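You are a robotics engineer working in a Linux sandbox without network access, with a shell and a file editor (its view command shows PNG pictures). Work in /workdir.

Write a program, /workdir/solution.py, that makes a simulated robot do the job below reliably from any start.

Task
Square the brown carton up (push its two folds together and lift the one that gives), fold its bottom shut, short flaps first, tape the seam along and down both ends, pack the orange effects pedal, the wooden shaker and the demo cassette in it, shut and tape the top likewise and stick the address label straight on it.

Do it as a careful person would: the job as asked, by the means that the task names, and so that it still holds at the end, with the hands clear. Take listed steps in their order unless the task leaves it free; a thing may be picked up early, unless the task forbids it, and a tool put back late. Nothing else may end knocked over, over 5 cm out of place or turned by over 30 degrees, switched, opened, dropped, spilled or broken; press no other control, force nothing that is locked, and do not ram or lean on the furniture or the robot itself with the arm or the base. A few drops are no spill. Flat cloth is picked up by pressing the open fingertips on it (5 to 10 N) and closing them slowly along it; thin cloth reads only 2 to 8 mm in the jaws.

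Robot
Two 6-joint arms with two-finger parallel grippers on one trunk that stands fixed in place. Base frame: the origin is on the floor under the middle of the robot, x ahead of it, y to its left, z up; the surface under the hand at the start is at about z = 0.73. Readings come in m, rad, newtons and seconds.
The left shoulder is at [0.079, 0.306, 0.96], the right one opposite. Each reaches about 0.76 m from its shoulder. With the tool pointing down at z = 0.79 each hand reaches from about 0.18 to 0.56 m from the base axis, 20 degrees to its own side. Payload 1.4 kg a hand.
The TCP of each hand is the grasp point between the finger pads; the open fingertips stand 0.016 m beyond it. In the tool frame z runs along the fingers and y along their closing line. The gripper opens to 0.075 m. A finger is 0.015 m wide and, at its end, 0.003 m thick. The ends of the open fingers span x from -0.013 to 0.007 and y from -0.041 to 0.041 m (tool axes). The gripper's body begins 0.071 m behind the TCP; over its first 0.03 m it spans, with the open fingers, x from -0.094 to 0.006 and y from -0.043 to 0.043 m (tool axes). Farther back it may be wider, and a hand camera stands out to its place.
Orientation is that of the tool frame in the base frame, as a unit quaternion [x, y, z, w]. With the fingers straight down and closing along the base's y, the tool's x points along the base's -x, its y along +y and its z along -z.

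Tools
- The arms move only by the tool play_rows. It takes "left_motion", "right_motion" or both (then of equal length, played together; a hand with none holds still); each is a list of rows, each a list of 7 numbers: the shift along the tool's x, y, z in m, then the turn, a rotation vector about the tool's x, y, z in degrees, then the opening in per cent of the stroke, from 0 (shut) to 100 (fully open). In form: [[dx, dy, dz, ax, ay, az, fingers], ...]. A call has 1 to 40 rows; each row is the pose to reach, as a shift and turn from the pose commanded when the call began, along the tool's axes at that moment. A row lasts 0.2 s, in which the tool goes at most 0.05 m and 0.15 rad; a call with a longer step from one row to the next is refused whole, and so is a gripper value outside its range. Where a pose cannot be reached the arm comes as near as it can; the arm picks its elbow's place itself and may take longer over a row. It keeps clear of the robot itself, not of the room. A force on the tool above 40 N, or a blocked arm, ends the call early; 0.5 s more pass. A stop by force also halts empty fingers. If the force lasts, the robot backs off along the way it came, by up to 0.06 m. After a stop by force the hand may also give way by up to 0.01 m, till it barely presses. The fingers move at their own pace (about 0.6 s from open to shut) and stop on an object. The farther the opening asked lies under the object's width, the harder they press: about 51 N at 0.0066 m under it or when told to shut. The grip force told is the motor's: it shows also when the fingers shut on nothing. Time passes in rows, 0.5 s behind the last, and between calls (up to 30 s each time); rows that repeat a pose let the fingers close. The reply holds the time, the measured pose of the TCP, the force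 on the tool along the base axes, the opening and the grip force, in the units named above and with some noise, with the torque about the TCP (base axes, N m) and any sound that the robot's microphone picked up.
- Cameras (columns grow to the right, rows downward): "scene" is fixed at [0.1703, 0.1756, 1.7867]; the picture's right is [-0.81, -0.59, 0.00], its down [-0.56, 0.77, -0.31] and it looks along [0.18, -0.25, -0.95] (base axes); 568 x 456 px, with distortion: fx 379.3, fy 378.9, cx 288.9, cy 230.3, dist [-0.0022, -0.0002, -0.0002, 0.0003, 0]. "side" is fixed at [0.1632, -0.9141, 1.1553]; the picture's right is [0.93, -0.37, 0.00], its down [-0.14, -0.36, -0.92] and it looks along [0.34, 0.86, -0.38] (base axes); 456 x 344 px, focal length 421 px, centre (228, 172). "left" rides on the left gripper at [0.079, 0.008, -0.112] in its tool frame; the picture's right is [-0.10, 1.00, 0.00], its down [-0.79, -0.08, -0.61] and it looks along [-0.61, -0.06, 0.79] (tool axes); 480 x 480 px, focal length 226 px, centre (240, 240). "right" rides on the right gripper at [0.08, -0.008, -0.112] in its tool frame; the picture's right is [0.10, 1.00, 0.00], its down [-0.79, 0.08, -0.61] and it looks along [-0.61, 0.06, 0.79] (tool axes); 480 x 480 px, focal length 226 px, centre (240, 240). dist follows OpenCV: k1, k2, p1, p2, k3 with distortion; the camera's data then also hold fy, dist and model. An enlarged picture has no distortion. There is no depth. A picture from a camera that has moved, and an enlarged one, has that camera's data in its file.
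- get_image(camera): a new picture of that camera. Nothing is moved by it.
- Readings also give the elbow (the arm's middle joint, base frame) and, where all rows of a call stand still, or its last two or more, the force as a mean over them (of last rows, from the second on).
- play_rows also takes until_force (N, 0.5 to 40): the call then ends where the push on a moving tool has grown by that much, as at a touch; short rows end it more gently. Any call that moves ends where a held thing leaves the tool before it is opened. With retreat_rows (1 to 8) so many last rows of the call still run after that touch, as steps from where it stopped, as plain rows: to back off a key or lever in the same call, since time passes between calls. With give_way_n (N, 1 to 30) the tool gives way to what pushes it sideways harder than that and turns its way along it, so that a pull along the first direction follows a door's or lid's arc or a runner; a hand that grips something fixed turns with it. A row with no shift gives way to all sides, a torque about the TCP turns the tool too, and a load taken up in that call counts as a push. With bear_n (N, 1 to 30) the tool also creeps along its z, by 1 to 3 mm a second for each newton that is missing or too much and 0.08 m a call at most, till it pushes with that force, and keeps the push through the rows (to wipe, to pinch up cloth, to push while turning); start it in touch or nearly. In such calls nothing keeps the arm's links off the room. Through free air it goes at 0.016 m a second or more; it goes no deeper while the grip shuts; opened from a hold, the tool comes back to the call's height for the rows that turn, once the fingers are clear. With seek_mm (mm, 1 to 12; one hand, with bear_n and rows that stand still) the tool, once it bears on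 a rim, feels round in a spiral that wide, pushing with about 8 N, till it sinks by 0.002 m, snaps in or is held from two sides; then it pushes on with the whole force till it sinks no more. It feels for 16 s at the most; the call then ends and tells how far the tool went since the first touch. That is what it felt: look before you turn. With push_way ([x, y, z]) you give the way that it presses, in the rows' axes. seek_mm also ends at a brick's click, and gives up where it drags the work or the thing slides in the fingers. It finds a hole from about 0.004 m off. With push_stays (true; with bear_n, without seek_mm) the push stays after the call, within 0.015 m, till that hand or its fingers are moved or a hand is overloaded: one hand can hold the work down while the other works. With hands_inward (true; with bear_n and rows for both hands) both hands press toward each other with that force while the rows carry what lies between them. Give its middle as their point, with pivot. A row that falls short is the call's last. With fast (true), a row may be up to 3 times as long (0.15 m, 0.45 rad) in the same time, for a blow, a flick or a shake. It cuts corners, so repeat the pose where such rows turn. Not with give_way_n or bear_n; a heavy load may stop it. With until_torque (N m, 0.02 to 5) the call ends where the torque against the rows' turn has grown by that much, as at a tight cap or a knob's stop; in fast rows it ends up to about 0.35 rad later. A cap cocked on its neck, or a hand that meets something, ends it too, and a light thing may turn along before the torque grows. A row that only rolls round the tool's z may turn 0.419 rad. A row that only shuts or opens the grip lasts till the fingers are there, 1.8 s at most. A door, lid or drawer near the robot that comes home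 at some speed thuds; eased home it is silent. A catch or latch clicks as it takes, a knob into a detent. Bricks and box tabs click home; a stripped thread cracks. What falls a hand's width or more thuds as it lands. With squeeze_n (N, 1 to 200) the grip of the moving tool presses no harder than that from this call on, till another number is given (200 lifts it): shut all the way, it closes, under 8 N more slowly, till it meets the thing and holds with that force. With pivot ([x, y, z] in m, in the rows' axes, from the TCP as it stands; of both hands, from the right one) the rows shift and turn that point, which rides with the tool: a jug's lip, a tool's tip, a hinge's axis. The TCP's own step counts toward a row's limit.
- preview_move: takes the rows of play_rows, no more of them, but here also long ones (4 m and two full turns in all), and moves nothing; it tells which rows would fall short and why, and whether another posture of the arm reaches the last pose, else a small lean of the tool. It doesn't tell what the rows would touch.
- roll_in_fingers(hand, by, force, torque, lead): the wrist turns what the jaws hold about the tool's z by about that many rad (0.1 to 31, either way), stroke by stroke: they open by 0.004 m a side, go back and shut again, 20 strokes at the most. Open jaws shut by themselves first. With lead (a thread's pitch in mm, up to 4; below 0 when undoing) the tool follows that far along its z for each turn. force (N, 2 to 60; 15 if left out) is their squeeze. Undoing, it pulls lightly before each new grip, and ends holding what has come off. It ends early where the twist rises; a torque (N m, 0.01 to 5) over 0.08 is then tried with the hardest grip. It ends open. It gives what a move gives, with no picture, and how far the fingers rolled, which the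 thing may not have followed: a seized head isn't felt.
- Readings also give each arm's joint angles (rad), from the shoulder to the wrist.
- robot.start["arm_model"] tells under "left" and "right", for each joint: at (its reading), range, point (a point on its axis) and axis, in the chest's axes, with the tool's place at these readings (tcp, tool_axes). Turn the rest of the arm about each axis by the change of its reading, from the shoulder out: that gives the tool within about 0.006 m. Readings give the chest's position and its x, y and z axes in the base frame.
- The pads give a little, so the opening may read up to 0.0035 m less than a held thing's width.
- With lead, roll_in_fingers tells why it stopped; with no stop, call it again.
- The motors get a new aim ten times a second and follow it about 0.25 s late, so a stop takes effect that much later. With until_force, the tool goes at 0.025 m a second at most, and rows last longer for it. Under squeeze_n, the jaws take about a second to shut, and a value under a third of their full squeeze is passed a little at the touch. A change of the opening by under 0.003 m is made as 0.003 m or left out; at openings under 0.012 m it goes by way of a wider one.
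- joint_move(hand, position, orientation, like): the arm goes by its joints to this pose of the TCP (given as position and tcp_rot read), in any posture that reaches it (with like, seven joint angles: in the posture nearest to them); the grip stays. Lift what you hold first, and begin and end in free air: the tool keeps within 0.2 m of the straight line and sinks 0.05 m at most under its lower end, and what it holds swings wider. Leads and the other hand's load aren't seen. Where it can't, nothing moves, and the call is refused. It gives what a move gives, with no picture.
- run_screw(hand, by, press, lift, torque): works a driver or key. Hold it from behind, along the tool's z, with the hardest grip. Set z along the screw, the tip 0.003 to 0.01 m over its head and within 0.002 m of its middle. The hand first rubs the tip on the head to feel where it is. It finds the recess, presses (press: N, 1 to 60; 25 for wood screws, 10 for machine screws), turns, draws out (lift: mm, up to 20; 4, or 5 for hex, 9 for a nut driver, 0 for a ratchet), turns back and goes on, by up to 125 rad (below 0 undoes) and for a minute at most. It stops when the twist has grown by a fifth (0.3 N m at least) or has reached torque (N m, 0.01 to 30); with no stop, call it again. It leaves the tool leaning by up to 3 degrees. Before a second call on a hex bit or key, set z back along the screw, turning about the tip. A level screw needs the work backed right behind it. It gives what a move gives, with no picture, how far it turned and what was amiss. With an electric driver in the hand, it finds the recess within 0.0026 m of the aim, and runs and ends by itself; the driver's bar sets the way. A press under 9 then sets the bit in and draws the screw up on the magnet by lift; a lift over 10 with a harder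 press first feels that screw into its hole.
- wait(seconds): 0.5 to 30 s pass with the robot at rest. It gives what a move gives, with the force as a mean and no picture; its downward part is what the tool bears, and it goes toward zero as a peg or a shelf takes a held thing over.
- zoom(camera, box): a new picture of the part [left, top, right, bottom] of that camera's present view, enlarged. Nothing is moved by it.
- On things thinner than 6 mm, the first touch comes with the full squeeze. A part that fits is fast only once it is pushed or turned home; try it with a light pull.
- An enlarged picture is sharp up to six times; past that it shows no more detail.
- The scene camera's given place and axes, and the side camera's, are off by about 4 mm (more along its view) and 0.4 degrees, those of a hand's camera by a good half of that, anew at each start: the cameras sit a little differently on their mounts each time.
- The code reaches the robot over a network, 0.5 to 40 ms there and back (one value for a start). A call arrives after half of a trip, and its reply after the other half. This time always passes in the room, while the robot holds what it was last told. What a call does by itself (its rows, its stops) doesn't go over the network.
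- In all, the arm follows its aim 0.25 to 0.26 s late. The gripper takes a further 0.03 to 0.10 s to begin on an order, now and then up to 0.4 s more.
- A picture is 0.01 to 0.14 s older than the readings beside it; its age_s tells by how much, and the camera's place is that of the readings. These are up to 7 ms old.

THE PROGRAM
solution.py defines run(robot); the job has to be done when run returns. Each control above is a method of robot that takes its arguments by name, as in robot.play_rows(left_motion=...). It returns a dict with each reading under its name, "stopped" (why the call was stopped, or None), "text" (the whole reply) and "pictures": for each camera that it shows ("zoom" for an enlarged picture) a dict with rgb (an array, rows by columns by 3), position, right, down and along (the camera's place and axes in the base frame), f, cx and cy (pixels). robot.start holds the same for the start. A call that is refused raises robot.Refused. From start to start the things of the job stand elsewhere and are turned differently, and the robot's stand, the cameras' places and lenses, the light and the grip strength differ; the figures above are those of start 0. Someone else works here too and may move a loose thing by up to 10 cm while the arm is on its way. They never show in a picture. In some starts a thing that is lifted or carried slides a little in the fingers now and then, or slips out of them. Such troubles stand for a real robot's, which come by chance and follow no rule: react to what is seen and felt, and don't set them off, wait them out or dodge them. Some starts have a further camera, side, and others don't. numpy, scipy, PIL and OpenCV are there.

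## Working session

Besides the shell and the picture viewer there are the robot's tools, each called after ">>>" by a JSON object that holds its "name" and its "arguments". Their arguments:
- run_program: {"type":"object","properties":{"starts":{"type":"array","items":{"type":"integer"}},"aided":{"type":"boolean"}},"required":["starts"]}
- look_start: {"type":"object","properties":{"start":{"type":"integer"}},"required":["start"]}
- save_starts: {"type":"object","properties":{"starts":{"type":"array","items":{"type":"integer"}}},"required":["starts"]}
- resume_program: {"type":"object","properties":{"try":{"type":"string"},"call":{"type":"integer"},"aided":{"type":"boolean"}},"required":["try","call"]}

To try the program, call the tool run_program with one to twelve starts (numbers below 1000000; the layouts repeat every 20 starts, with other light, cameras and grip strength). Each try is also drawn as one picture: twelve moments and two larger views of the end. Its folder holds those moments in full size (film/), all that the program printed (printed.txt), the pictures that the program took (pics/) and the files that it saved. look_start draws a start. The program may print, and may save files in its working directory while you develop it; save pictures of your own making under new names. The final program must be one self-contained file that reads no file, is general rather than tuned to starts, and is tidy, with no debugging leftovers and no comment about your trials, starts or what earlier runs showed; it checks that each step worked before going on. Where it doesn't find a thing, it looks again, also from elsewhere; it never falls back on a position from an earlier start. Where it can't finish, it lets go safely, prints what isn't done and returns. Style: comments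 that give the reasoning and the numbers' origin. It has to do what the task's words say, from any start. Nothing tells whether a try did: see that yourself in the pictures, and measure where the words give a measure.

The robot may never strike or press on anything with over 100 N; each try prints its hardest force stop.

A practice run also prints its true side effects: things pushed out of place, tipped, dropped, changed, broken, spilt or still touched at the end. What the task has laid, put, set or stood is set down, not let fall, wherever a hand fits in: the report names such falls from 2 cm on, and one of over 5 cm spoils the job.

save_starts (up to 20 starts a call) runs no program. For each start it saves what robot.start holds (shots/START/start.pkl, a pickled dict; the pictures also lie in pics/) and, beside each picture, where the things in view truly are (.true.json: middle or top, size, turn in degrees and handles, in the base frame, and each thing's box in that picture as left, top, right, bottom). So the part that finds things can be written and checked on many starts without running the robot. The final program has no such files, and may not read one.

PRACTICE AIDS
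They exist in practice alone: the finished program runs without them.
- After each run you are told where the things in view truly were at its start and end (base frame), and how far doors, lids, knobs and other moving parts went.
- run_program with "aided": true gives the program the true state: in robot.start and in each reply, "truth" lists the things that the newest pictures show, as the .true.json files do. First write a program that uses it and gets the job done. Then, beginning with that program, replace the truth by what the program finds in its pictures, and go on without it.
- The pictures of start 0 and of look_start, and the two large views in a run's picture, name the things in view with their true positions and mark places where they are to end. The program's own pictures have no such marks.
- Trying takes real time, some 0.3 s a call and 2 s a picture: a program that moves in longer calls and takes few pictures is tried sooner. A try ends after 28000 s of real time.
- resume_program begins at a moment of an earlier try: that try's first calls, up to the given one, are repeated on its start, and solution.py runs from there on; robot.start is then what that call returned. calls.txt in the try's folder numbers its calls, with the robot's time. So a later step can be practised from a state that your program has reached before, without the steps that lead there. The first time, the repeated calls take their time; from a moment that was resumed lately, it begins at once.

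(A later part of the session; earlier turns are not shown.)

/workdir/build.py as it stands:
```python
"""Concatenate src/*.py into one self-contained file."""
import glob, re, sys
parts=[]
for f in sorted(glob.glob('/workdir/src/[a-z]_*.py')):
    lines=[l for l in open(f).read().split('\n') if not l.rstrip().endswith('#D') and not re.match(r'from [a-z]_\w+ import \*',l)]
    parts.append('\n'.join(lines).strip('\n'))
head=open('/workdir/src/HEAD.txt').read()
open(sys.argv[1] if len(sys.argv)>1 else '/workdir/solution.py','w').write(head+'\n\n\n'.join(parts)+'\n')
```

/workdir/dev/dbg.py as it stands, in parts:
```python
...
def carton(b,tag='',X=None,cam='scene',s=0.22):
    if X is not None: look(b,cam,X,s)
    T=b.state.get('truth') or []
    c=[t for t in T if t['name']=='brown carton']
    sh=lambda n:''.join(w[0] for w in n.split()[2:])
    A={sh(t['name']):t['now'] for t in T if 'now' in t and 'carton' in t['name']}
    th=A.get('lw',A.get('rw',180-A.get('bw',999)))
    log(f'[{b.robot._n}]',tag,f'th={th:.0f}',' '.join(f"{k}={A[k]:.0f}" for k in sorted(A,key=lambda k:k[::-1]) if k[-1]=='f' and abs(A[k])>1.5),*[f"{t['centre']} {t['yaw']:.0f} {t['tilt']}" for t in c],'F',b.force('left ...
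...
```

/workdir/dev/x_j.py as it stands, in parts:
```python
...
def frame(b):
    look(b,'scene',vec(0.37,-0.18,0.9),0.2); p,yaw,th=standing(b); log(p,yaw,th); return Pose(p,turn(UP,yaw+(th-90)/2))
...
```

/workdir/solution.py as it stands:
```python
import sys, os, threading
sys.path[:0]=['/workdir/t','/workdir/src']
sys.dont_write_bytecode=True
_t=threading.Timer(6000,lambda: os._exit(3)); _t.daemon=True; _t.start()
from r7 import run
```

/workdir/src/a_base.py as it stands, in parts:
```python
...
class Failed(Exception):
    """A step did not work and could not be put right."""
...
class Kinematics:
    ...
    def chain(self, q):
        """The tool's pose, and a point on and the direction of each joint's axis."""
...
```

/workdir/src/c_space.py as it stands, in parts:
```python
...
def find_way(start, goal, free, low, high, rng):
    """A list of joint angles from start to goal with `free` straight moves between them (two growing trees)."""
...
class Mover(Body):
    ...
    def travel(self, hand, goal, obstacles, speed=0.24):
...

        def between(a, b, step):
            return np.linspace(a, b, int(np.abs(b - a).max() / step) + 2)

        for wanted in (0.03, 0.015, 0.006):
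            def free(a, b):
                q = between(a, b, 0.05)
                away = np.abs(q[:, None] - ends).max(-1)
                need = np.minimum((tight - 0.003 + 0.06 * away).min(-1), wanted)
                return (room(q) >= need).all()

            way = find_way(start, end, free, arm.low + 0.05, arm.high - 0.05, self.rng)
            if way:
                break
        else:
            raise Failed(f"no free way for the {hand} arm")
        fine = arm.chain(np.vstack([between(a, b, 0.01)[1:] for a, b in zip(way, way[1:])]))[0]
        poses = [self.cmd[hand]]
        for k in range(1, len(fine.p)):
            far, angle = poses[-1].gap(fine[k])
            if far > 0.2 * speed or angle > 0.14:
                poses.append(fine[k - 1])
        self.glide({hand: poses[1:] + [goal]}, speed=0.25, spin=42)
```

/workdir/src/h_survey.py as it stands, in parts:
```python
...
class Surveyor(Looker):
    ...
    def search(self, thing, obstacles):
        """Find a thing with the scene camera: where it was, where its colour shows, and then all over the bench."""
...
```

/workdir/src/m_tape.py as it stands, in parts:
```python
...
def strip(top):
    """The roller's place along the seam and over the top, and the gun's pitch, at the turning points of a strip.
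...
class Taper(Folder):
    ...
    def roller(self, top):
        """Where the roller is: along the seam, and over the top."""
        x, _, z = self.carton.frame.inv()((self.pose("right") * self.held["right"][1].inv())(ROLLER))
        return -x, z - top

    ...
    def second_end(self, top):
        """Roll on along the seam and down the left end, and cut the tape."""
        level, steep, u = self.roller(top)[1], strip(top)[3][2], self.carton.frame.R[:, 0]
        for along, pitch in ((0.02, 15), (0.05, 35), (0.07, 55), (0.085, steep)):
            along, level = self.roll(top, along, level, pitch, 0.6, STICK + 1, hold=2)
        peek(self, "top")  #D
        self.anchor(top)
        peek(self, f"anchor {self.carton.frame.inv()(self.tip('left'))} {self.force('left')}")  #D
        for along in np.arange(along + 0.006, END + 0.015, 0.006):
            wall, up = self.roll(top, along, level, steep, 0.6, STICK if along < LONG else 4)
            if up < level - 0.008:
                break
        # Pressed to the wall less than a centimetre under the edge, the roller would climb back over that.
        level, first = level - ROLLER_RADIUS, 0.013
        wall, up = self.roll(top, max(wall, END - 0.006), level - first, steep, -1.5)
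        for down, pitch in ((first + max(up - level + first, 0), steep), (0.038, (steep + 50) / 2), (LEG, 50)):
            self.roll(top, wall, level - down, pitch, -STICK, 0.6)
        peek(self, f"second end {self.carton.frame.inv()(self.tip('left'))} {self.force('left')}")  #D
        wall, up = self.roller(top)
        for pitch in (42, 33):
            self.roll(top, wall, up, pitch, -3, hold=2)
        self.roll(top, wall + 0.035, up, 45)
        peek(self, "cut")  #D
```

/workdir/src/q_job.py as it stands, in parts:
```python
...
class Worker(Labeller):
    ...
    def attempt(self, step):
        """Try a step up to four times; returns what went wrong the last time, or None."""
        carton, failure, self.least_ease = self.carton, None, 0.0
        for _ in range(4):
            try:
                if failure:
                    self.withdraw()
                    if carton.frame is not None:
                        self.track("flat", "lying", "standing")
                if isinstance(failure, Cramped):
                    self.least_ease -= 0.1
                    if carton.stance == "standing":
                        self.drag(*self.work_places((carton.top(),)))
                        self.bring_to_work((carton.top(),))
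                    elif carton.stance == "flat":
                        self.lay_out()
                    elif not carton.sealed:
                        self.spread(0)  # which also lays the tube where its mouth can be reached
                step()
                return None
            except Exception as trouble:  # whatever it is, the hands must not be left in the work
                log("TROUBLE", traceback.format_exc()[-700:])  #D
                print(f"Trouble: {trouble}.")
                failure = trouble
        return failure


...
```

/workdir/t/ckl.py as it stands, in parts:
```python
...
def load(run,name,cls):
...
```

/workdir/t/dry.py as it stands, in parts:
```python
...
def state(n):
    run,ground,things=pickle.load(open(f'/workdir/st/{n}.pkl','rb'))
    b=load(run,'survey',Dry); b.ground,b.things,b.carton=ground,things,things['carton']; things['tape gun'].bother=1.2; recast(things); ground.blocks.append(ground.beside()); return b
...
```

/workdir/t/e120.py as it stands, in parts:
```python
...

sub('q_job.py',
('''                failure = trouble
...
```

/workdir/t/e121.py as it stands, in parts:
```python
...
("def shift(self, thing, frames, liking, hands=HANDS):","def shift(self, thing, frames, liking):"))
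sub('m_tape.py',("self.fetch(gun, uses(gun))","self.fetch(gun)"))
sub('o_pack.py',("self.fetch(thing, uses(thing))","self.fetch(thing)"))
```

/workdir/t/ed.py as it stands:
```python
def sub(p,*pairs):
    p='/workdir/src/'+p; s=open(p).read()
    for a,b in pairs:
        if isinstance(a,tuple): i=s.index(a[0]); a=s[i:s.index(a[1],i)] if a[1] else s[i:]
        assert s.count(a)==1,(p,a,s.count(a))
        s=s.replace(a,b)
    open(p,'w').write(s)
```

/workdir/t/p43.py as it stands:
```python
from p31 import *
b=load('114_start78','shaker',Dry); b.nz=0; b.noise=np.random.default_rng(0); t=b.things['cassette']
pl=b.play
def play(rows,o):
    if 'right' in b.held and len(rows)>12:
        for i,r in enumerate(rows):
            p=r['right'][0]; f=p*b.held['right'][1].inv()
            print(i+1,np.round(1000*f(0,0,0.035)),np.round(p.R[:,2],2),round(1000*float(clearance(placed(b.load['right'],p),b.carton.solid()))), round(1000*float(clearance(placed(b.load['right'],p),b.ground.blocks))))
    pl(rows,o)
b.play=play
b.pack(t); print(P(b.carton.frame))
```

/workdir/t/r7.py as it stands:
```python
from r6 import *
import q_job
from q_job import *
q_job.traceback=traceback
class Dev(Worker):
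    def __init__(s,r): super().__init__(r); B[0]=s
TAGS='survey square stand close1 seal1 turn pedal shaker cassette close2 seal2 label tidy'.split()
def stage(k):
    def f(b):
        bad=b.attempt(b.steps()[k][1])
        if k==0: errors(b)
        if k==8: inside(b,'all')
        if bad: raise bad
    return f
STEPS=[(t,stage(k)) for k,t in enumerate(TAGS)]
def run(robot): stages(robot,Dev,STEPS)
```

```bash
cd /workdir/t; cat > e122.py <<'EOF'
from ed import sub
sub('c_space.py',
('''        def between(a, b, step):
            return np.linspace(a, b, int(np.abs(b - a).max() / step) + 2)
''','''        def between(a, b, step):
            return np.linspace(a, b, int(np.abs(b - a).max() / step) + 2)

        def course(way):
            return arm.chain(np.vstack([between(a, b, 0.01)[1:] for a, b in zip(way, way[1:])]))[0]

        def cost(poses):
            return np.linalg.norm(np.diff(poses.p, axis=0), axis=1).sum() + 2 * poses.p[:, 2].max()
'''),
(('''            way = find_way(start, end''','''        poses = [self.cmd[hand]]'''),
'''            # The search is random; what a hand holds goes by the lowest and shortest of several ways.
            searches = (find_way(start, end, free, arm.low + 0.05, arm.high - 0.05, self.rng) for _ in range(8 if len(self.load[hand]) else 1))
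            ways = list(itertools.takewhile(bool, searches))
            if ways:
                break
        else:
            raise Failed(f"no free way for the {hand} arm")
        fine = min(map(course, ways), key=cost)
'''))
EOF
python3 e122.py; python3 p43.py 2>&1 | grep -v "lower" | cut -c1-120 | awk 'NR<6 || NR%3==0'; (timeout 500 python3 dry.py 16 19 3 12 2>&1 | cut -c1-330); cd ..; python3 build.py /tmp/built.py; wc /tmp/built.py; python3 -m pyflakes /tmp/built.py 2>&1 | head; cat src/HEAD.txt
```

```text
     shift cassette left 2.92 [ 0.6194 -0.0051 88.8638] [ 0.32  0.04 30.  ]
      taken cassette left 0.022 [-0.26 -0.48 -0.84]
      taken cassette right 0.022 [-0.09  0.   -1.  ]
     stow cassette -15 0.243 0.9 [0.32 0.34 0.35 0.36 0.35 0.42 0.48]
1 [329.  41. 822.] [-0.06 -0.01 -1.  ] 78 100
2 [337.  41. 850.] [-0.04  0.03 -1.  ] 73 100
5 [354.  31. 932.] [ 0.02  0.14 -0.99] 60 100
8 [ 359.    9. 1013.] [ 0.09  0.24 -0.97] 77 100
11 [ 415.  -45. 1003.] [ 0.15  0.23 -0.96] 43 100
14 [ 461. -106.  983.] [ 0.19  0.19 -0.96] 22 100
(458,-122,-47)
19:0 ok 81s 167MB |square  pedal:l5.0->(280,180,75) spread0.06,0.0,0 |stand @(440,-200,-54) |close1 [arr 0.16] |seal1 pe gun:r6.97->(380,-500,30) |turn @(429,-205,-54) |shaker shaker:l4.87->(360,140,90) |cassette ssette:r3.34->(320,-20,-45) |tidy pe gun:r3.6->(448,-466,4)
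16:0 ok 93s 179MB |square pe gun:r2.76->(240,-600,-90) ssette:r4.47->(280,80,90) drag->(330,-271,-58) spread0.06,0.0,-12 |stand @(380,-260,-66) |seal1 pe gun:r6.54->(260,-600,45) |turn drag->(420,-260,-58) @(420,-260,-58) |close2 [arr 0.18] |tidy pe gun:r2.99->(368,-578,11)
   !! out of reach ['right'] -0.02
3:0 ok 67s 176MB |square pe gun:r5.25->(540,-580,30) spread0.06,0.0,12 |stand @(420,-220,-58) |turn @(409,-225,-58) |shaker shaker:r4.69->(440,0,-15) |tidy pe gun:r3.45->(468,-513,13)
   !! out of reach ['right'] -0.0
   !! out of reach ['right'] -0.05
   !! out of reach ['right'] -0.03
12:0 ok 101s 179MB |square pe gun:r4.09->(300,-460,-75)  pedal:r3.6->(420,-380,45) ssette:r4.67->(440,-540,60) spread0.09,-0.04,0 |stand @(400,-160,-62) |close1 drag->(440,-160,-58) |turn drag->(460,-80,-46) @(460,-80,-46) |shaker shaker:l3.85->(440,140,30) |close2 {r:near0.05 r:joint30.36} [arr 0.05] |tidy pe gun:r3.02->(296,-3
  3166  21287 173395 /tmp/built.py
python3.13: No module named pyflakes
"""Squares a flat carton up, tapes its bottom, packs three things, tapes its top and labels it.

The file builds up in layers: geometry and the arms' kinematics; the robot's controls; planning round obstacles; seeing;
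the things of the job; and then one class for each stage of the work. Lengths are in m, angles in degrees unless they
are a joint's, forces in N.
"""
```

```bash
cd /workdir; python3 build.py /tmp/built.py; python3 - <<'E'
import ast,re,collections
s=open('/tmp/built.py').read(); t=ast.parse(s)
words=collections.Counter(re.findall(r'\w+',s))
defs=[n.name for n in ast.walk(t) if isinstance(n,(ast.FunctionDef,ast.ClassDef))]
print('unused defs',[d for d in defs if words[d]<2 and not d.startswith('__')])
top=[x.id for n in t.body if isinstance(n,ast.Assign) for tg in n.targets for x in ast.walk(tg) if isinstance(x,ast.Name)]
print('unused const',[d for d in top if words[d]<2])
print('dup top',[k for k,v in collections.Counter([n.name for n in t.body if isinstance(n,(ast.FunctionDef,ast.ClassDef))]+top).items() if v>1])
for f in ast.walk(t):
    if isinstance(f,ast.FunctionDef):
        st={x.id for x in ast.walk(f) if isinstance(x,ast.Name) and isinstance(x.ctx,ast.Store)}; ld={x.id for x in ast.walk(f) if isinstance(x,ast.Name) and isinstance(x.ctx,ast.Load)}
        a={x.arg for x in f.args.args+f.args.kwonlyargs}-{'self'}
        u=(st|a)-ld-{'_'}
        if u: print('unused in',f.name,u)
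import builtins
known=set(dir(builtins))|set(defs)|{x.id for x in ast.walk(t) if isinstance(x,ast.Name) and isinstance(x.ctx,ast.Store)}|{x.arg for x in ast.walk(t) if isinstance(x,ast.arg)}|{(a.asname or a.name).split('.')[0] for n in ast.walk(t) if isinstance(n,(ast.Import,ast.ImportFrom)) for a in n.names}|{n.name for n in ast.walk(t) if isinstance(n,ast.ExceptHandler)}
print('undefined',{x.id for x in ast.walk(t) if isinstance(x,ast.Name)}-known)
imps=[(a.asname or a.name) for n in ast.walk(t) if isinstance(n,(ast.Import,ast.ImportFrom)) for a in n.names]; print('unused imports',[i for i in imps if words[i]<2])
print('long lines',sum(len(l)>140 for l in s.split('\n')), max(len(l) for l in s.split('\n')))
for i,l in enumerate(s.split('\n')):
    if re.search(r'(#|""").*\b(trial|tries|runs?|starts?|layout|earlier|fitted|seen in|debug|truth|measured)\b',l) or re.search(r'\b(log|peek|save|open)\(',l) and 'np.log' not in l: print(i,l.strip()[:170])
E
```

```text
unused defs []
unused const []
dup top []
unused in second_end {'u'}
undefined set()
unused imports []
long lines 18 153
149 """One arm's geometry, read from robot.start["arm_model"], for its six real joints.
421 # They were fitted to what preview_move refuses, which they miss by 8 mm at the most.
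520 """A list of joint angles from start to goal with `free` straight moves between them (two growing trees)."""
726 """The parameters near `start` with the highest score; `steps` are their likely errors."""
759 # The carton, measured on pictures of it: half the distance between its walls' mid-planes, the card's thickness.
902 """Take these errors as true; returns the carton's frame and the tools' errors at the start."""
925 # The robot's readings are true within 2 mm in the pose that it starts in.
1183 """The things of the job, with their sizes as measured on pictures. The long side of each is its x."""
2096 # The carton swings about the far edge of its lower wall, which slides on the bench from `start` to `end`.
2141 # The creases give at 0.27 and 0.39 N m, as measured with the arm; the pushes are a little above what that takes.
2150 """Where a flap springs back to from this angle, as measured on pictures."""
2631 # Under pressure the roller would snap over the edge and run on loose, so it is set down anew just behind it.
```

```bash
cd /workdir/t; cat > e123.py <<'EOF'
from ed import sub
sub('m_tape.py',("level, steep, u = self.roller(top)[1], strip(top)[3][2], self.carton.frame.R[:, 0]","level, steep = self.roller(top)[1], strip(top)[3][2]"))
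sub('q_job.py',('''print(f"Trouble: {trouble}.")''','''print(f"Trouble at {self.state['t']:.0f} s: {trouble}.")'''))
EOF
python3 e123.py; cd ..; python3 build.py; awk 'length>140 {print FILENAME": "FNR": "length}' src/*.py | grep -v xx | head -0; grep -n '.\{141,\}' solution.py | cut -c1-175; python3 -c "import ast;ast.parse(open('solution.py').read())"; cp solution.py built_A.py
```

```text
637:            searches = (find_way(start, end, free, arm.low + 0.05, arm.high - 0.05, self.rng) for _ in range(8 if len(self.load[hand]) else 1))
1149:                fitted = angles(best_fit(lambda values: covered(picture.view, evidence, shape(x, angles(values))), flaps[bent], 25 + 0 * bent))
1219:        shown = [np.sum(border & (cv2.line(np.zeros(green.shape), a.tolist(), b.tolist(), 1) > 0)) for a, b in zip(hull, np.roll(hull, -1, 0))]
1405:        guesses = [(carton.track(wide, others), copy.copy(carton)), *carton.guesses(wide, (carton.stance,) + stances, self.possible, others)]
1833:                best[reach] = np.maximum(best[reach], self.can_take("right", thing, frames[reach] * tools[k], self.obstacles(thing) + list(more)))
1930:        rough = [np.max([self.judge([(hand, at_fold(frames, 0.004, (0.7, forward, -1), 0), 0.006, [])])[0] for forward in (-0.1, 0.4, 0.9)], 0)
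1957:            self.move({"right": [start[k]] * (not sink) + [self.pressing("right", start[k].moved(-sink * UP), -SLIDE_PRESS * UP)]}, speed=0.05, hold=2)
1999:        return ({h: styles[:, chosen[h]] for h in HANDS}, [station for h in HANDS for station in stations(h, slice(None), styles[:, chosen[h]])],
2079:            self.move({"right": self.pressing("right", right(away, angle, 0.002, 0.003), away.R @ (-sideways, 0, -down))}, speed=0.04, hold=2)
2348:            return [("right", pusher(style, carton.shear, gap), 0.0, right_wall) for gap in (0.03, 0)] + [("right", pusher(style, 105), 0.0, [])]
2351:        k = self.arrange([("left", pose, 0.024, []) for pose in (grasp * Pose(-0.05 * UP), grasp)] + stations(style.repeat(len(liking))), liking)
2386:                   + [self.pressing(h, pose, SLIDE_PRESS * (drags[h] - UP)) for pose in way] for h, way in ways.items()}, speed=0.04, hold=3)
2713:        styles = np.array([(0.06, -45, 65, -60), (0.06, -45, 65, -30), (0.03, -45, 65, -60), (0.075, -45, 65, -45), (0.075, -30, 65, -30)], float).T
2784:            axes[h] = some[self.styles_for(lambda _, i: [(*station[:3], [SLAB.within(frame)]) for station in self.swing_stations(h, frame, some[i])],
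2880:        worth = np.minimum(self.handiness(thing, frames, grasps(thing)), 0.6) - 3 * np.linalg.norm(frames.p - vec(0.38, -0.1, BENCH), axis=1)
2894:        self.move({hand: [pose, self.pressing(hand, pose, -4.0 * UP)] + [self.pressing(hand, pose.moved(share * shift), push) for share in (0, 0.5, 1)]},
2911:        stations = [("right", stowing(frames, stowage(thing)[0], height, lean), 0.03, []) for height, lean in ((STOW_TIP[2], STOW_LEAN), (0.26, -30))]
3113:            self.shift(gun, frames, -10 * np.linalg.norm(frames.p - gun.home.p, axis=1) - np.abs(bearing((gun.home.inv() * frames).R[..., 0])) / 50)
```

```bash
cd /workdir && cmp solution.py built_A.py && wc solution.py
```

```text
  3166  21287 173392 solution.py
```

>>> {"name": "run_program", "arguments": {"starts": [100,101,102,103,104,105,106,107,108,109,110,111]}}

```text
start 100: the program ran to its end; ended at 1165 s after 653 calls; force stops 1, the hardest at 40 N; side effects: none; picture: runs/117_start100/film.png
truly, at the start (base frame, m): brown carton middle [0.436, -0.219, 0.732], turned -69.0 degrees; orange effects pedal middle [0.396, -0.019, 0.749], turned 48.0 degrees; brown carton inside top [0.394, -0.234, 0.808], turned -69.0 degrees; wooden shaker middle [0.445, 0.092, 0.748], turned -69.0 degrees; demo cassette middle [0.648, -0.266, 0.765], turned -70.0 degrees; address label middle [0.6, 0.052, 0.805], turned -88.0 degrees; woofer middle [0.365, 0.365, 0.759], turned -90.0 degrees; brass thumb nut middle [0.345, 0.463, 0.737], turned -90.0 degrees; brass thumb nut middle [0.4, 0.463, 0.737], turned -90.0 degrees; woofer ring middle [0.365, 0.245, 0.735], turned -90.0 degrees; brown carton left bottom flap middle [0.346, -0.22, 0.738], turned to 0.0 degrees (shut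 90.0, open 0.0); brown carton front bottom flap middle [0.353, -0.25, 0.732], turned to 0.0 degrees (shut 90.0, open 0.0); brown carton left wall middle [0.425, -0.19, 0.738], turned to 2.0 degrees (shut 90.0, open 0.0); brown carton back bottom flap middle [0.405, -0.39, 0.741], turned to 0.0 degrees (shut 90.0, open 0.0); plywood frame middle [0.54, 0.385, 0.742], turned 0.0 degrees; oak parts strip middle [0.375, 0.635, 0.736], turned -90.0 degrees
truly, at the end (base frame, m): brown carton middle [0.482, -0.195, 0.782], turned -62.0 degrees; orange effects pedal middle [0.427, -0.274, 0.757], turned 118.0 degrees; brown carton inside top [0.414, -0.23, 0.738], turned -62.0 degrees; wooden shaker middle [0.401, -0.215, 0.754], turned -61.0 degrees; demo cassette middle [0.414, -0.24, 0.768], turned 29.0 degrees; address label middle [0.385, -0.247, 0.835], turned -152.0 degrees; woofer middle [0.365, 0.365, 0.759], turned -90.0 degrees; woofer ring middle [0.365, 0.245, 0.735], turned -90.0 degrees; brass thumb nut middle [0.4, 0.463, 0.737], turned -90.0 degrees; plywood frame middle [0.54, 0.385, 0.742], turned 0.0 degrees; grey baffle middle [0.54, 0.238, 0.741], turned 0.0 degrees; brown carton back top flap middle [0.382, -0.252, 0.833], turned to 90.2 degrees (shut 90.0, open 0.0); brown carton back wall middle [0.348, -0.27, 0.782], turned to 91.6 degrees (shut 90.0, open 0.0); brown carton right top flap middle [0.446, -0.294, 0.829], turned to 89.9 degrees (shut 90.0, open 0.0); brown carton right wall middle [0.465, -0.327, 0.782], turned to 88.4 degrees (shut 90.0, open 0.0); brown carton left top flap middle [0.384, -0.171, 0.825], turned to 96.9 degrees (shut 90.0, open 0.0)
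truly, parts that move: brown carton left bottom flap turns from 90 (shut) to 0 (open) degrees: 0 at the start, 0 to 169.1 on the way, 89.7 at the end; brown carton front bottom flap turns from 90 (shut) to 0 (open) degrees: 0 at the start, 0 to 90.5 on the way, 90 at the end; brown carton left wall turns from 90 (shut) to 0 (open) degrees: 2 at the start, 2 to 135 on the way, 88.4 at the end; brown carton back bottom flap turns from 90 (shut) to 0 (open) degrees: 0 at the start, -4.2 to 90.3 on the way, 90 at the end; brown carton right bottom flap turns from 90 (shut) to 0 (open) degrees: -0 at the start, -0 to 140.3 on the way, 89.7 at the end; brown carton back wall turns from 90 (shut) to 0 (open) degrees: 178 at the start, 45 to 178 on the way, 91.6 at the end; brown carton left top flap turns from 90 (shut) to 0 (open) degrees: 0 at the start, 0 to 170.9 on the way, 96.9 at the end; brown carton front top flap turns from 90 (shut) to 0 (open) degrees: 0 at the start, -0.8 to 90.3 on the way, 90.2 at the end
The carton is packed, taped and labelled.

start 101: the program ran to its end; ended at 1380 s after 961 calls; force stops 0; side effects: pk shaker on the floor; picture: runs/117_start101/film.png
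truly, at the start (base frame, m): brown carton middle [0.369, -0.127, 0.732], turned -85.0 degrees; orange effects pedal middle [0.484, 0.063, 0.749], turned 8.0 degrees; brown carton inside top [0.324, -0.13, 0.808], turned -85.0 degrees; wooden shaker middle [0.323, 0.118, 0.748], turned 21.0 degrees; demo cassette middle [0.591, -0.09, 0.765], turned -116.0 degrees; address label middle [0.591, 0.115, 0.805], turned -70.0 degrees; brown carton back bottom flap middle [0.293, -0.283, 0.741], turned to 0.0 degrees (shut 90.0, open 0.0); brown carton back wall middle [0.381, -0.276, 0.741], turned to 178.0 degrees (shut 90.0, open 0.0); brown carton front bottom flap middle [0.28, -0.134, 0.732], turned to 0.0 degrees (shut 90.0, open 0.0); brown carton right bottom flap middle [0.299, -0.313, 0.734], turned to -0.0 degrees (shut 90.0, open 0.0); brown carton right wall middle [0.384, -0.306, 0.734], turned to 2.0 degrees (shut 90.0, open 0.0); brown carton left bottom flap middle [0.282, -0.104, 0.738], turned to 0.0 degrees (shut 90.0, open 0.0); brown carton left wall middle [0.366, -0.097, 0.738], turned to 2.0 degrees (shut 90.0, open 0.0); brown carton back top flap middle [0.47, -0.268, 0.741], turned to 0.0 degrees (shut 90.0, open 0.0); woofer ring middle [0.365, 0.295, 0.735], turned -90.0 degrees; brown carton right top flap middle [0.469, -0.299, 0.734], turned to -0.0 degrees (shut 90.0, open 0.0)
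truly, at the end (base frame, m): brown carton middle [0.49, -0.139, 0.782], turned -61.0 degrees; orange effects pedal middle [0.43, -0.225, 0.757], turned -59.0 degrees; brown carton inside top [0.423, -0.177, 0.738], turned -61.0 degrees; wooden shaker middle [0.47, 0.286, 0.018], turned 166.0 degrees; demo cassette middle [0.59, -0.094, 0.765], turned -117.0 degrees; address label middle [0.591, 0.115, 0.805], turned -70.0 degrees; woofer middle [0.365, 0.415, 0.759], turned -90.0 degrees; woofer ring middle [0.365, 0.295, 0.735], turned -90.0 degrees; plywood frame middle [0.54, 0.435, 0.742], turned 0.0 degrees; red tape gun middle [0.319, -0.503, 0.759], turned -90.0 degrees; grey baffle middle [0.54, 0.288, 0.741], turned 0.0 degrees; speaker back panel middle [0.52, 0.615, 0.788], turned -90.0 degrees; oak parts strip middle [0.375, 0.685, 0.736], turned -90.0 degrees; brown carton back top flap middle [0.358, -0.215, 0.871], turned to 1.5 degrees (shut 90.0, open 0.0)
truly, parts that move: brown carton back bottom flap turns from 90 (shut) to 0 (open) degrees: 0 at the start, -3.6 to 90.3 on the way, 90.1 at the end; brown carton back wall turns from 90 (shut) to 0 (open) degrees: 178 at the start, 45 to 178 on the way, 90.5 at the end; brown carton front bottom flap turns from 90 (shut) to 0 (open) degrees: 0 at the start, -0.5 to 90.3 on the way, 90.1 at the end; brown carton right bottom flap turns from 90 (shut) to 0 (open) degrees: -0 at the start, -0 to 131.7 on the way, 89.8 at the end; brown carton right wall turns from 90 (shut) to 0 (open) degrees: 2 at the start, 2 to 135 on the way, 89.5 at the end; brown carton left bottom flap turns from 90 (shut) to 0 (open) degrees: 0 at the start, 0 to 166.9 on the way, 90.8 at the end; brown carton left wall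 turns from 90 (shut) to 0 (open) degrees: 2 at the start, 2 to 135 on the way, 89.5 at the end; brown carton back top flap turns from 90 (shut) to 0 (open) degrees: 0 at the start, -3.2 to 4.2 on the way, 1.5 at the end
Trouble at 868 s: the shaker is not to be seen.
Trouble at 1006 s: the shaker can't be moved.
Trouble at 1127 s: the shaker can't be moved.
Trouble at 1372 s: the shaker is not to be seen.
Stopped, because the shaker is not to be seen. Not done: pack the shaker; pack the cassette; fold its top shut; tape the top; stick the label on; put the tape gun back.

start 102: the program ran to its end; ended at 1301 s after 680 calls; force stops 0; side effects: none; picture: runs/117_start102/film.png
truly, at the start (base frame, m): brown carton middle [0.336, -0.112, 0.732], turned -70.0 degrees; orange effects pedal middle [0.331, 0.083, 0.749], turned 110.0 degrees; brown carton inside top [0.294, -0.127, 0.808], turned -70.0 degrees; wooden shaker middle [0.355, 0.195, 0.748], turned -46.0 degrees; demo cassette middle [0.562, -0.156, 0.765], turned -78.0 degrees; address label middle [0.527, 0.138, 0.805], turned -113.0 degrees; woofer middle [0.315, 0.465, 0.759], turned -90.0 degrees; brown carton back wall middle [0.387, -0.253, 0.741], turned to 178.0 degrees (shut 90.0, open 0.0); brown carton back bottom flap middle [0.304, -0.283, 0.741], turned to 0.0 degrees (shut 90.0, open 0.0); woofer ring middle [0.315, 0.345, 0.735], turned -90.0 degrees; brown carton left wall middle [0.326, -0.083, 0.738], turned to 2.0 degrees (shut 90.0, open 0.0); brown carton front bottom flap middle [0.253, -0.142, 0.732], turned to 0.0 degrees (shut 90.0, open 0.0); brown carton right wall middle [0.397, -0.281, 0.734], turned to 2.0 degrees (shut 90.0, open 0.0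); brown carton left bottom flap middle [0.246, -0.112, 0.738], turned to 0.0 degrees (shut 90.0, open 0.0); brass thumb nut middle [0.295, 0.563, 0.737], turned -90.0 degrees; brown carton right bottom flap middle [0.317, -0.31, 0.734], turned to -0.0 degrees (shut 90.0, open 0.0)
truly, at the end (base frame, m): brown carton middle [0.535, -0.095, 0.782], turned -48.0 degrees; orange effects pedal middle [0.488, -0.193, 0.757], turned 133.0 degrees; brown carton inside top [0.478, -0.146, 0.738], turned -48.0 degrees; wooden shaker middle [0.455, -0.141, 0.754], turned 134.0 degrees; demo cassette middle [0.479, -0.16, 0.768], turned -137.0 degrees; address label middle [0.458, -0.165, 0.835], turned -138.0 degrees; woofer ring middle [0.315, 0.345, 0.735], turned -90.0 degrees; grey baffle middle [0.49, 0.338, 0.741], turned 0.0 degrees; woofer middle [0.315, 0.465, 0.759], turned -90.0 degrees; plywood frame middle [0.49, 0.485, 0.742], turned 0.0 degrees; label feeder middle [0.551, 0.127, 0.767], turned -113.0 degrees; red tape gun middle [0.48, -0.451, 0.759], turned -4.0 degrees; brass thumb nut middle [0.35, 0.563, 0.737], turned -90.0 degrees; brass thumb nut middle [0.295, 0.563, 0.737], turned -90.0 degrees; brown carton back wall middle [0.423, -0.2, 0.782], turned to 91.7 degrees (shut 90.0, open 0.0); brown carton back top flap middle [0.452, -0.175, 0.833], turned to 90.1 degrees (shut 90.0, open 0.0)
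truly, parts that move: brown carton back wall turns from 90 (shut) to 0 (open) degrees: 178 at the start, 45 to 178 on the way, 91.7 at the end; brown carton back bottom flap turns from 90 (shut) to 0 (open) degrees: 0 at the start, -4.4 to 90.3 on the way, 90 at the end; brown carton left wall turns from 90 (shut) to 0 (open) degrees: 2 at the start, 2 to 135 on the way, 88.3 at the end; brown carton front bottom flap turns from 90 (shut) to 0 (open) degrees: 0 at the start, -1.9 to 90.5 on the way, 90 at the end; brown carton right wall turns from 90 (shut) to 0 (open) degrees: 2 at the start, 2 to 135 on the way, 88.3 at the end; brown carton left bottom flap turns from 90 (shut) to 0 (open) degrees: 0 at the start, 0 to 172 on the way, 89.7 at the end; brown carton right bottom flap turns from 90 (shut) to 0 (open) degrees: -0 at the start, -0 to 137.5 on the way, 89.7 at the end; brown carton back top flap turns from 90 (shut) to 0 (open) degrees: 0 at the start, -2.7 to 90.6 on the way, 90.1 at the end
The carton is packed, taped and labelled.

start 103: the program ran to its end; ended at 1403 s after 772 calls; force stops 2, the hardest at 40 N; side effects: none; picture: runs/117_start103/film.png
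truly, at the start (base frame, m): orange effects pedal middle [0.465, 0.059, 0.749], turned 99.0 degrees; brown carton inside top [0.38, -0.185, 0.808], turned -90.0 degrees; wooden shaker middle [0.466, -0.027, 0.748], turned 109.0 degrees; demo cassette middle [0.61, -0.137, 0.765], turned -70.0 degrees; address label middle [0.582, 0.065, 0.805], turned -83.0 degrees; brown carton back bottom flap middle [0.336, -0.335, 0.741], turned to 0.0 degrees (shut 90.0, open 0.0); brown carton front bottom flap middle [0.336, -0.185, 0.732], turned to 0.0 degrees (shut 90.0, open 0.0); brown carton left bottom flap middle [0.34, -0.155, 0.738], turned to 0.0 degrees (shut 90.0, open 0.0); brown carton right bottom flap middle [0.34, -0.365, 0.734], turned to -0.0 degrees (shut 90.0, open 0.0); brown carton back wall middle [0.425, -0.335, 0.741], turned to 178.0 degrees (shut 90.0, open 0.0); brown carton left wall middle [0.425, -0.155, 0.738], turned to 2.0 degrees (shut 90.0, open 0.0); brown carton right wall middle [0.425, -0.365, 0.734], turned to 2.0 degrees (shut 90.0, open 0.0); woofer ring middle [0.365, 0.245, 0.735], turned -90.0 degrees; brown carton back top flap middle [0.514, -0.335, 0.741], turned to 0.0 degrees (shut 90.0, open 0.0); brown carton left top flap middle [0.51, -0.155, 0.738], turned to 0.0 degrees (shut 90.0, open 0.0); brown carton front top flap middle [0.514, -0.185, 0.732], turned to 0.0 degrees (shut 90.0, open 0.0)
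truly, at the end (base frame, m): brown carton middle [0.506, -0.155, 0.782], turned -59.0 degrees; orange effects pedal middle [0.456, -0.239, 0.757], turned 121.0 degrees; brown carton inside top [0.44, -0.194, 0.738], turned -59.0 degrees; wooden shaker middle [0.424, -0.182, 0.754], turned 122.0 degrees; demo cassette middle [0.442, -0.21, 0.768], turned -149.0 degrees; address label middle [0.417, -0.208, 0.835], turned -148.0 degrees; woofer middle [0.365, 0.365, 0.759], turned -90.0 degrees; woofer ring middle [0.365, 0.245, 0.735], turned -90.0 degrees; plywood frame middle [0.54, 0.385, 0.742], turned 0.0 degrees; grey baffle middle [0.54, 0.238, 0.741], turned 0.0 degrees; brown carton back wall middle [0.376, -0.237, 0.782], turned to 91.4 degrees (shut 90.0, open 0.0); brown carton back top flap middle [0.409, -0.217, 0.833], turned to 90.1 degrees (shut 90.0, open 0.0); red tape gun middle [0.472, -0.516, 0.759], turned 13.0 degrees; brown carton right top flap middle [0.475, -0.255, 0.829], turned to 89.9 degrees (shut 90.0, open 0.0); oak parts strip middle [0.375, 0.635, 0.736], turned -90.0 degrees; speaker back panel middle [0.52, 0.565, 0.788], turned -90.0 degrees
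truly, parts that move: brown carton back bottom flap turns from 90 (shut) to 0 (open) degrees: 0 at the start, -4 to 90.3 on the way, 90 at the end; brown carton front bottom flap turns from 90 (shut) to 0 (open) degrees: 0 at the start, -0.1 to 90.4 on the way, 90 at the end; brown carton left bottom flap turns from 90 (shut) to 0 (open) degrees: 0 at the start, 0 to 166.3 on the way, 89.7 at the end; brown carton right bottom flap turns from 90 (shut) to 0 (open) degrees: -0 at the start, -0 to 132.6 on the way, 89.7 at the end; brown carton back wall turns from 90 (shut) to 0 (open) degrees: 178 at the start, 45 to 178 on the way, 91.4 at the end; brown carton left wall turns from 90 (shut) to 0 (open) degrees: 2 at the start, 2 to 135 on the way, 88.6 at the end; brown carton right wall turns from 90 (shut) to 0 (open) degrees: 2 at the start, 2 to 135 on the way, 88.6 at the end; brown carton back top flap turns from 90 (shut) to 0 (open) degrees: 0 at the start, -3.5 to 90.4 on the way, 90.1 at the end
Trouble at 416 s: the carton does not open.
The carton is packed, taped and labelled.

start 104: the program ran to its end; ended at 1178 s after 656 calls; force stops 0; side effects: none; picture: runs/117_start104/film.png
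truly, at the start (base frame, m): brown carton middle [0.398, -0.048, 0.732], turned -96.0 degrees; orange effects pedal middle [0.445, 0.14, 0.749], turned 12.0 degrees; brown carton inside top [0.353, -0.043, 0.808], turned -96.0 degrees; wooden shaker middle [0.326, 0.231, 0.748], turned 129.0 degrees; demo cassette middle [0.584, -0.083, 0.765], turned -125.0 degrees; address label middle [0.576, 0.176, 0.805], turned -105.0 degrees; woofer ring middle [0.365, 0.345, 0.735], turned -90.0 degrees; brown carton left bottom flap middle [0.316, -0.009, 0.738], turned to 0.0 degrees (shut 90.0, open 0.0); red tape gun middle [0.442, -0.421, 0.759], turned 16.0 degrees; brown carton left wall middle [0.401, -0.018, 0.738], turned to 2.0 degrees (shut 90.0, open 0.0); label feeder middle [0.601, 0.169, 0.767], turned -105.0 degrees; brown carton front bottom flap middle [0.309, -0.039, 0.732], turned to 0.0 degrees (shut 90.0, open 0.0); grey baffle middle [0.54, 0.338, 0.741], turned 0.0 degrees; brown carton left top flap middle [0.485, -0.027, 0.738], turned to 0.0 degrees (shut 90.0, open 0.0); brown carton right bottom flap middle [0.294, -0.218, 0.734], turned to -0.0 degrees (shut 90.0, open 0.0); woofer middle [0.365, 0.465, 0.759], turned -90.0 degrees
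truly, at the end (base frame, m): brown carton middle [0.491, -0.153, 0.782], turned -54.0 degrees; orange effects pedal middle [0.442, -0.242, 0.757], turned -50.0 degrees; brown carton inside top [0.429, -0.198, 0.738], turned -54.0 degrees; wooden shaker middle [0.403, -0.193, 0.754], turned 127.0 degrees; demo cassette middle [0.429, -0.211, 0.768], turned -143.0 degrees; address label middle [0.406, -0.211, 0.835], turned -144.0 degrees; woofer ring middle [0.365, 0.345, 0.735], turned -90.0 degrees; woofer middle [0.365, 0.465, 0.759], turned -90.0 degrees; grey baffle middle [0.54, 0.338, 0.741], turned 0.0 degrees; label feeder middle [0.601, 0.169, 0.767], turned -105.0 degrees; plywood frame middle [0.54, 0.485, 0.742], turned 0.0 degrees; brass thumb nut middle [0.4, 0.563, 0.737], turned -90.0 degrees; brown carton back wall middle [0.368, -0.244, 0.782], turned to 90.2 degrees (shut 90.0, open 0.0); red tape gun middle [0.438, -0.419, 0.759], turned 16.0 degrees; brown carton back top flap middle [0.398, -0.222, 0.833], turned to 90.1 degrees (shut 90.0, open 0.0); brown carton right top flap middle [0.47, -0.254, 0.829], turned to 89.9 degrees (shut 90.0, open 0.0)
truly, parts that move: brown carton left bottom flap turns from 90 (shut) to 0 (open) degrees: 0 at the start, 0 to 167.1 on the way, 89.7 at the end; brown carton left wall turns from 90 (shut) to 0 (open) degrees: 2 at the start, 2 to 135 on the way, 89.8 at the end; brown carton front bottom flap turns from 90 (shut) to 0 (open) degrees: 0 at the start, -2 to 90.4 on the way, 90 at the end; brown carton left top flap turns from 90 (shut) to 0 (open) degrees: 0 at the start, 0 to 170.9 on the way, 92.9 at the end; brown carton right bottom flap turns from 90 (shut) to 0 (open) degrees: -0 at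 the start, -0 to 134.6 on the way, 89.7 at the end; brown carton right wall turns from 90 (shut) to 0 (open) degrees: 2 at the start, 2 to 135 on the way, 89.8 at the end; brown carton back bottom flap turns from 90 (shut) to 0 (open) degrees: 0 at the start, -3.5 to 90.3 on the way, 90 at the end; brown carton back wall turns from 90 (shut) to 0 (open) degrees: 178 at the start, 45 to 178 on the way, 90.2 at the end
The carton is packed, taped and labelled.

start 105: the program ran to its end; ended at 1077 s after 606 calls; force stops 0; side effects: none; picture: runs/117_start105/film.png
truly, at the start (base frame, m): orange effects pedal middle [0.336, 0.144, 0.749], turned 178.0 degrees; brown carton inside top [0.43, -0.085, 0.808], turned -90.0 degrees; wooden shaker middle [0.465, 0.149, 0.748], turned -112.0 degrees; demo cassette middle [0.665, -0.16, 0.765], turned -88.0 degrees; address label middle [0.6, 0.155, 0.805], turned -90.0 degrees; brown carton front bottom flap middle [0.386, -0.085, 0.732], turned to 0.0 degrees (shut 90.0, open 0.0); brown carton left bottom flap middle [0.39, -0.055, 0.738], turned to 0.0 degrees (shut 90.0, open 0.0); brown carton back bottom flap middle [0.386, -0.235, 0.741], turned to 0.0 degrees (shut 90.0, open 0.0); brown carton right bottom flap middle [0.39, -0.265, 0.734], turned to -0.0 degrees (shut 90.0, open 0.0); brown carton left wall middle [0.475, -0.055, 0.738], turned to 2.0 degrees (shut 90.0, open 0.0); brown carton back wall middle [0.475, -0.235, 0.741], turned to 178.0 degrees (shut 90.0, open 0.0); brown carton right wall middle [0.475, -0.265, 0.734], turned to 2.0 degrees (shut 90.0, open 0.0); woofer ring middle [0.415, 0.345, 0.735], turned -90.0 degrees; brown carton left top flap middle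 [0.56, -0.055, 0.738], turned to 0.0 degrees (shut 90.0, open 0.0); brown carton front top flap middle [0.564, -0.085, 0.732], turned to 0.0 degrees (shut 90.0, open 0.0); brown carton back top flap middle [0.564, -0.235, 0.741], turned to 0.0 degrees (shut 90.0, open 0.0)
truly, at the end (base frame, m): brown carton middle [0.482, -0.182, 0.782], turned -59.0 degrees; orange effects pedal middle [0.426, -0.267, 0.757], turned 126.0 degrees; brown carton inside top [0.417, -0.221, 0.738], turned -59.0 degrees; wooden shaker middle [0.395, -0.213, 0.754], turned 122.0 degrees; demo cassette middle [0.418, -0.233, 0.768], turned -147.0 degrees; address label middle [0.393, -0.232, 0.835], turned -148.0 degrees; woofer ring middle [0.415, 0.345, 0.735], turned -90.0 degrees; woofer middle [0.415, 0.465, 0.759], turned -90.0 degrees; brown carton back top flap middle [0.385, -0.244, 0.833], turned to 90.0 degrees (shut 90.0, open 0.0); brown carton back wall middle [0.352, -0.264, 0.782], turned to 91.3 degrees (shut 90.0, open 0.0); brown carton right top flap middle [0.452, -0.282, 0.829], turned to 89.9 degrees (shut 90.0, open 0.0); grey baffle middle [0.59, 0.338, 0.741], turned 0.0 degrees; brown carton right wall middle [0.472, -0.314, 0.782], turned to 88.7 degrees (shut 90.0, open 0.0); brown carton left top flap middle [0.382, -0.163, 0.826], turned to 94.1 degrees (shut 90.0, open 0.0); brass thumb nut middle [0.395, 0.563, 0.737], turned -90.0 degrees; brown carton front top flap middle [0.45, -0.201, 0.833], turned to 90.2 degrees (shut 90.0, open 0.0)
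truly, parts that move: brown carton front bottom flap turns from 90 (shut) to 0 (open) degrees: 0 at the start, -0.1 to 90.4 on the way, 90 at the end; brown carton left bottom flap turns from 90 (shut) to 0 (open) degrees: 0 at the start, 0 to 167.1 on the way, 89.7 at the end; brown carton back bottom flap turns from 90 (shut) to 0 (open) degrees: 0 at the start, -2.7 to 90.3 on the way, 90 at the end; brown carton right bottom flap turns from 90 (shut) to 0 (open) degrees: -0 at the start, -0 to 135.2 on the way, 89.7 at the end; brown carton left wall turns from 90 (shut) to 0 (open) degrees: 2 at the start, 2 to 135 on the way, 88.7 at the end; brown carton back wall turns from 90 (shut) to 0 (open) degrees: 178 at the start, 45 to 178 on the way, 91.3 at the end; brown carton right wall turns from 90 (shut) to 0 (open) degrees: 2 at the start, 2 to 135 on the way, 88.7 at the end; brown carton left top flap turns from 90 (shut) to 0 (open) degrees: 0 at the start, 0 to 172 on the way, 94.1 at the end
The carton is packed, taped and labelled.

start 106: the program ran to its end; ended at 1187 s after 642 calls; force stops 0; side effects: none; picture: runs/117_start106/film.png
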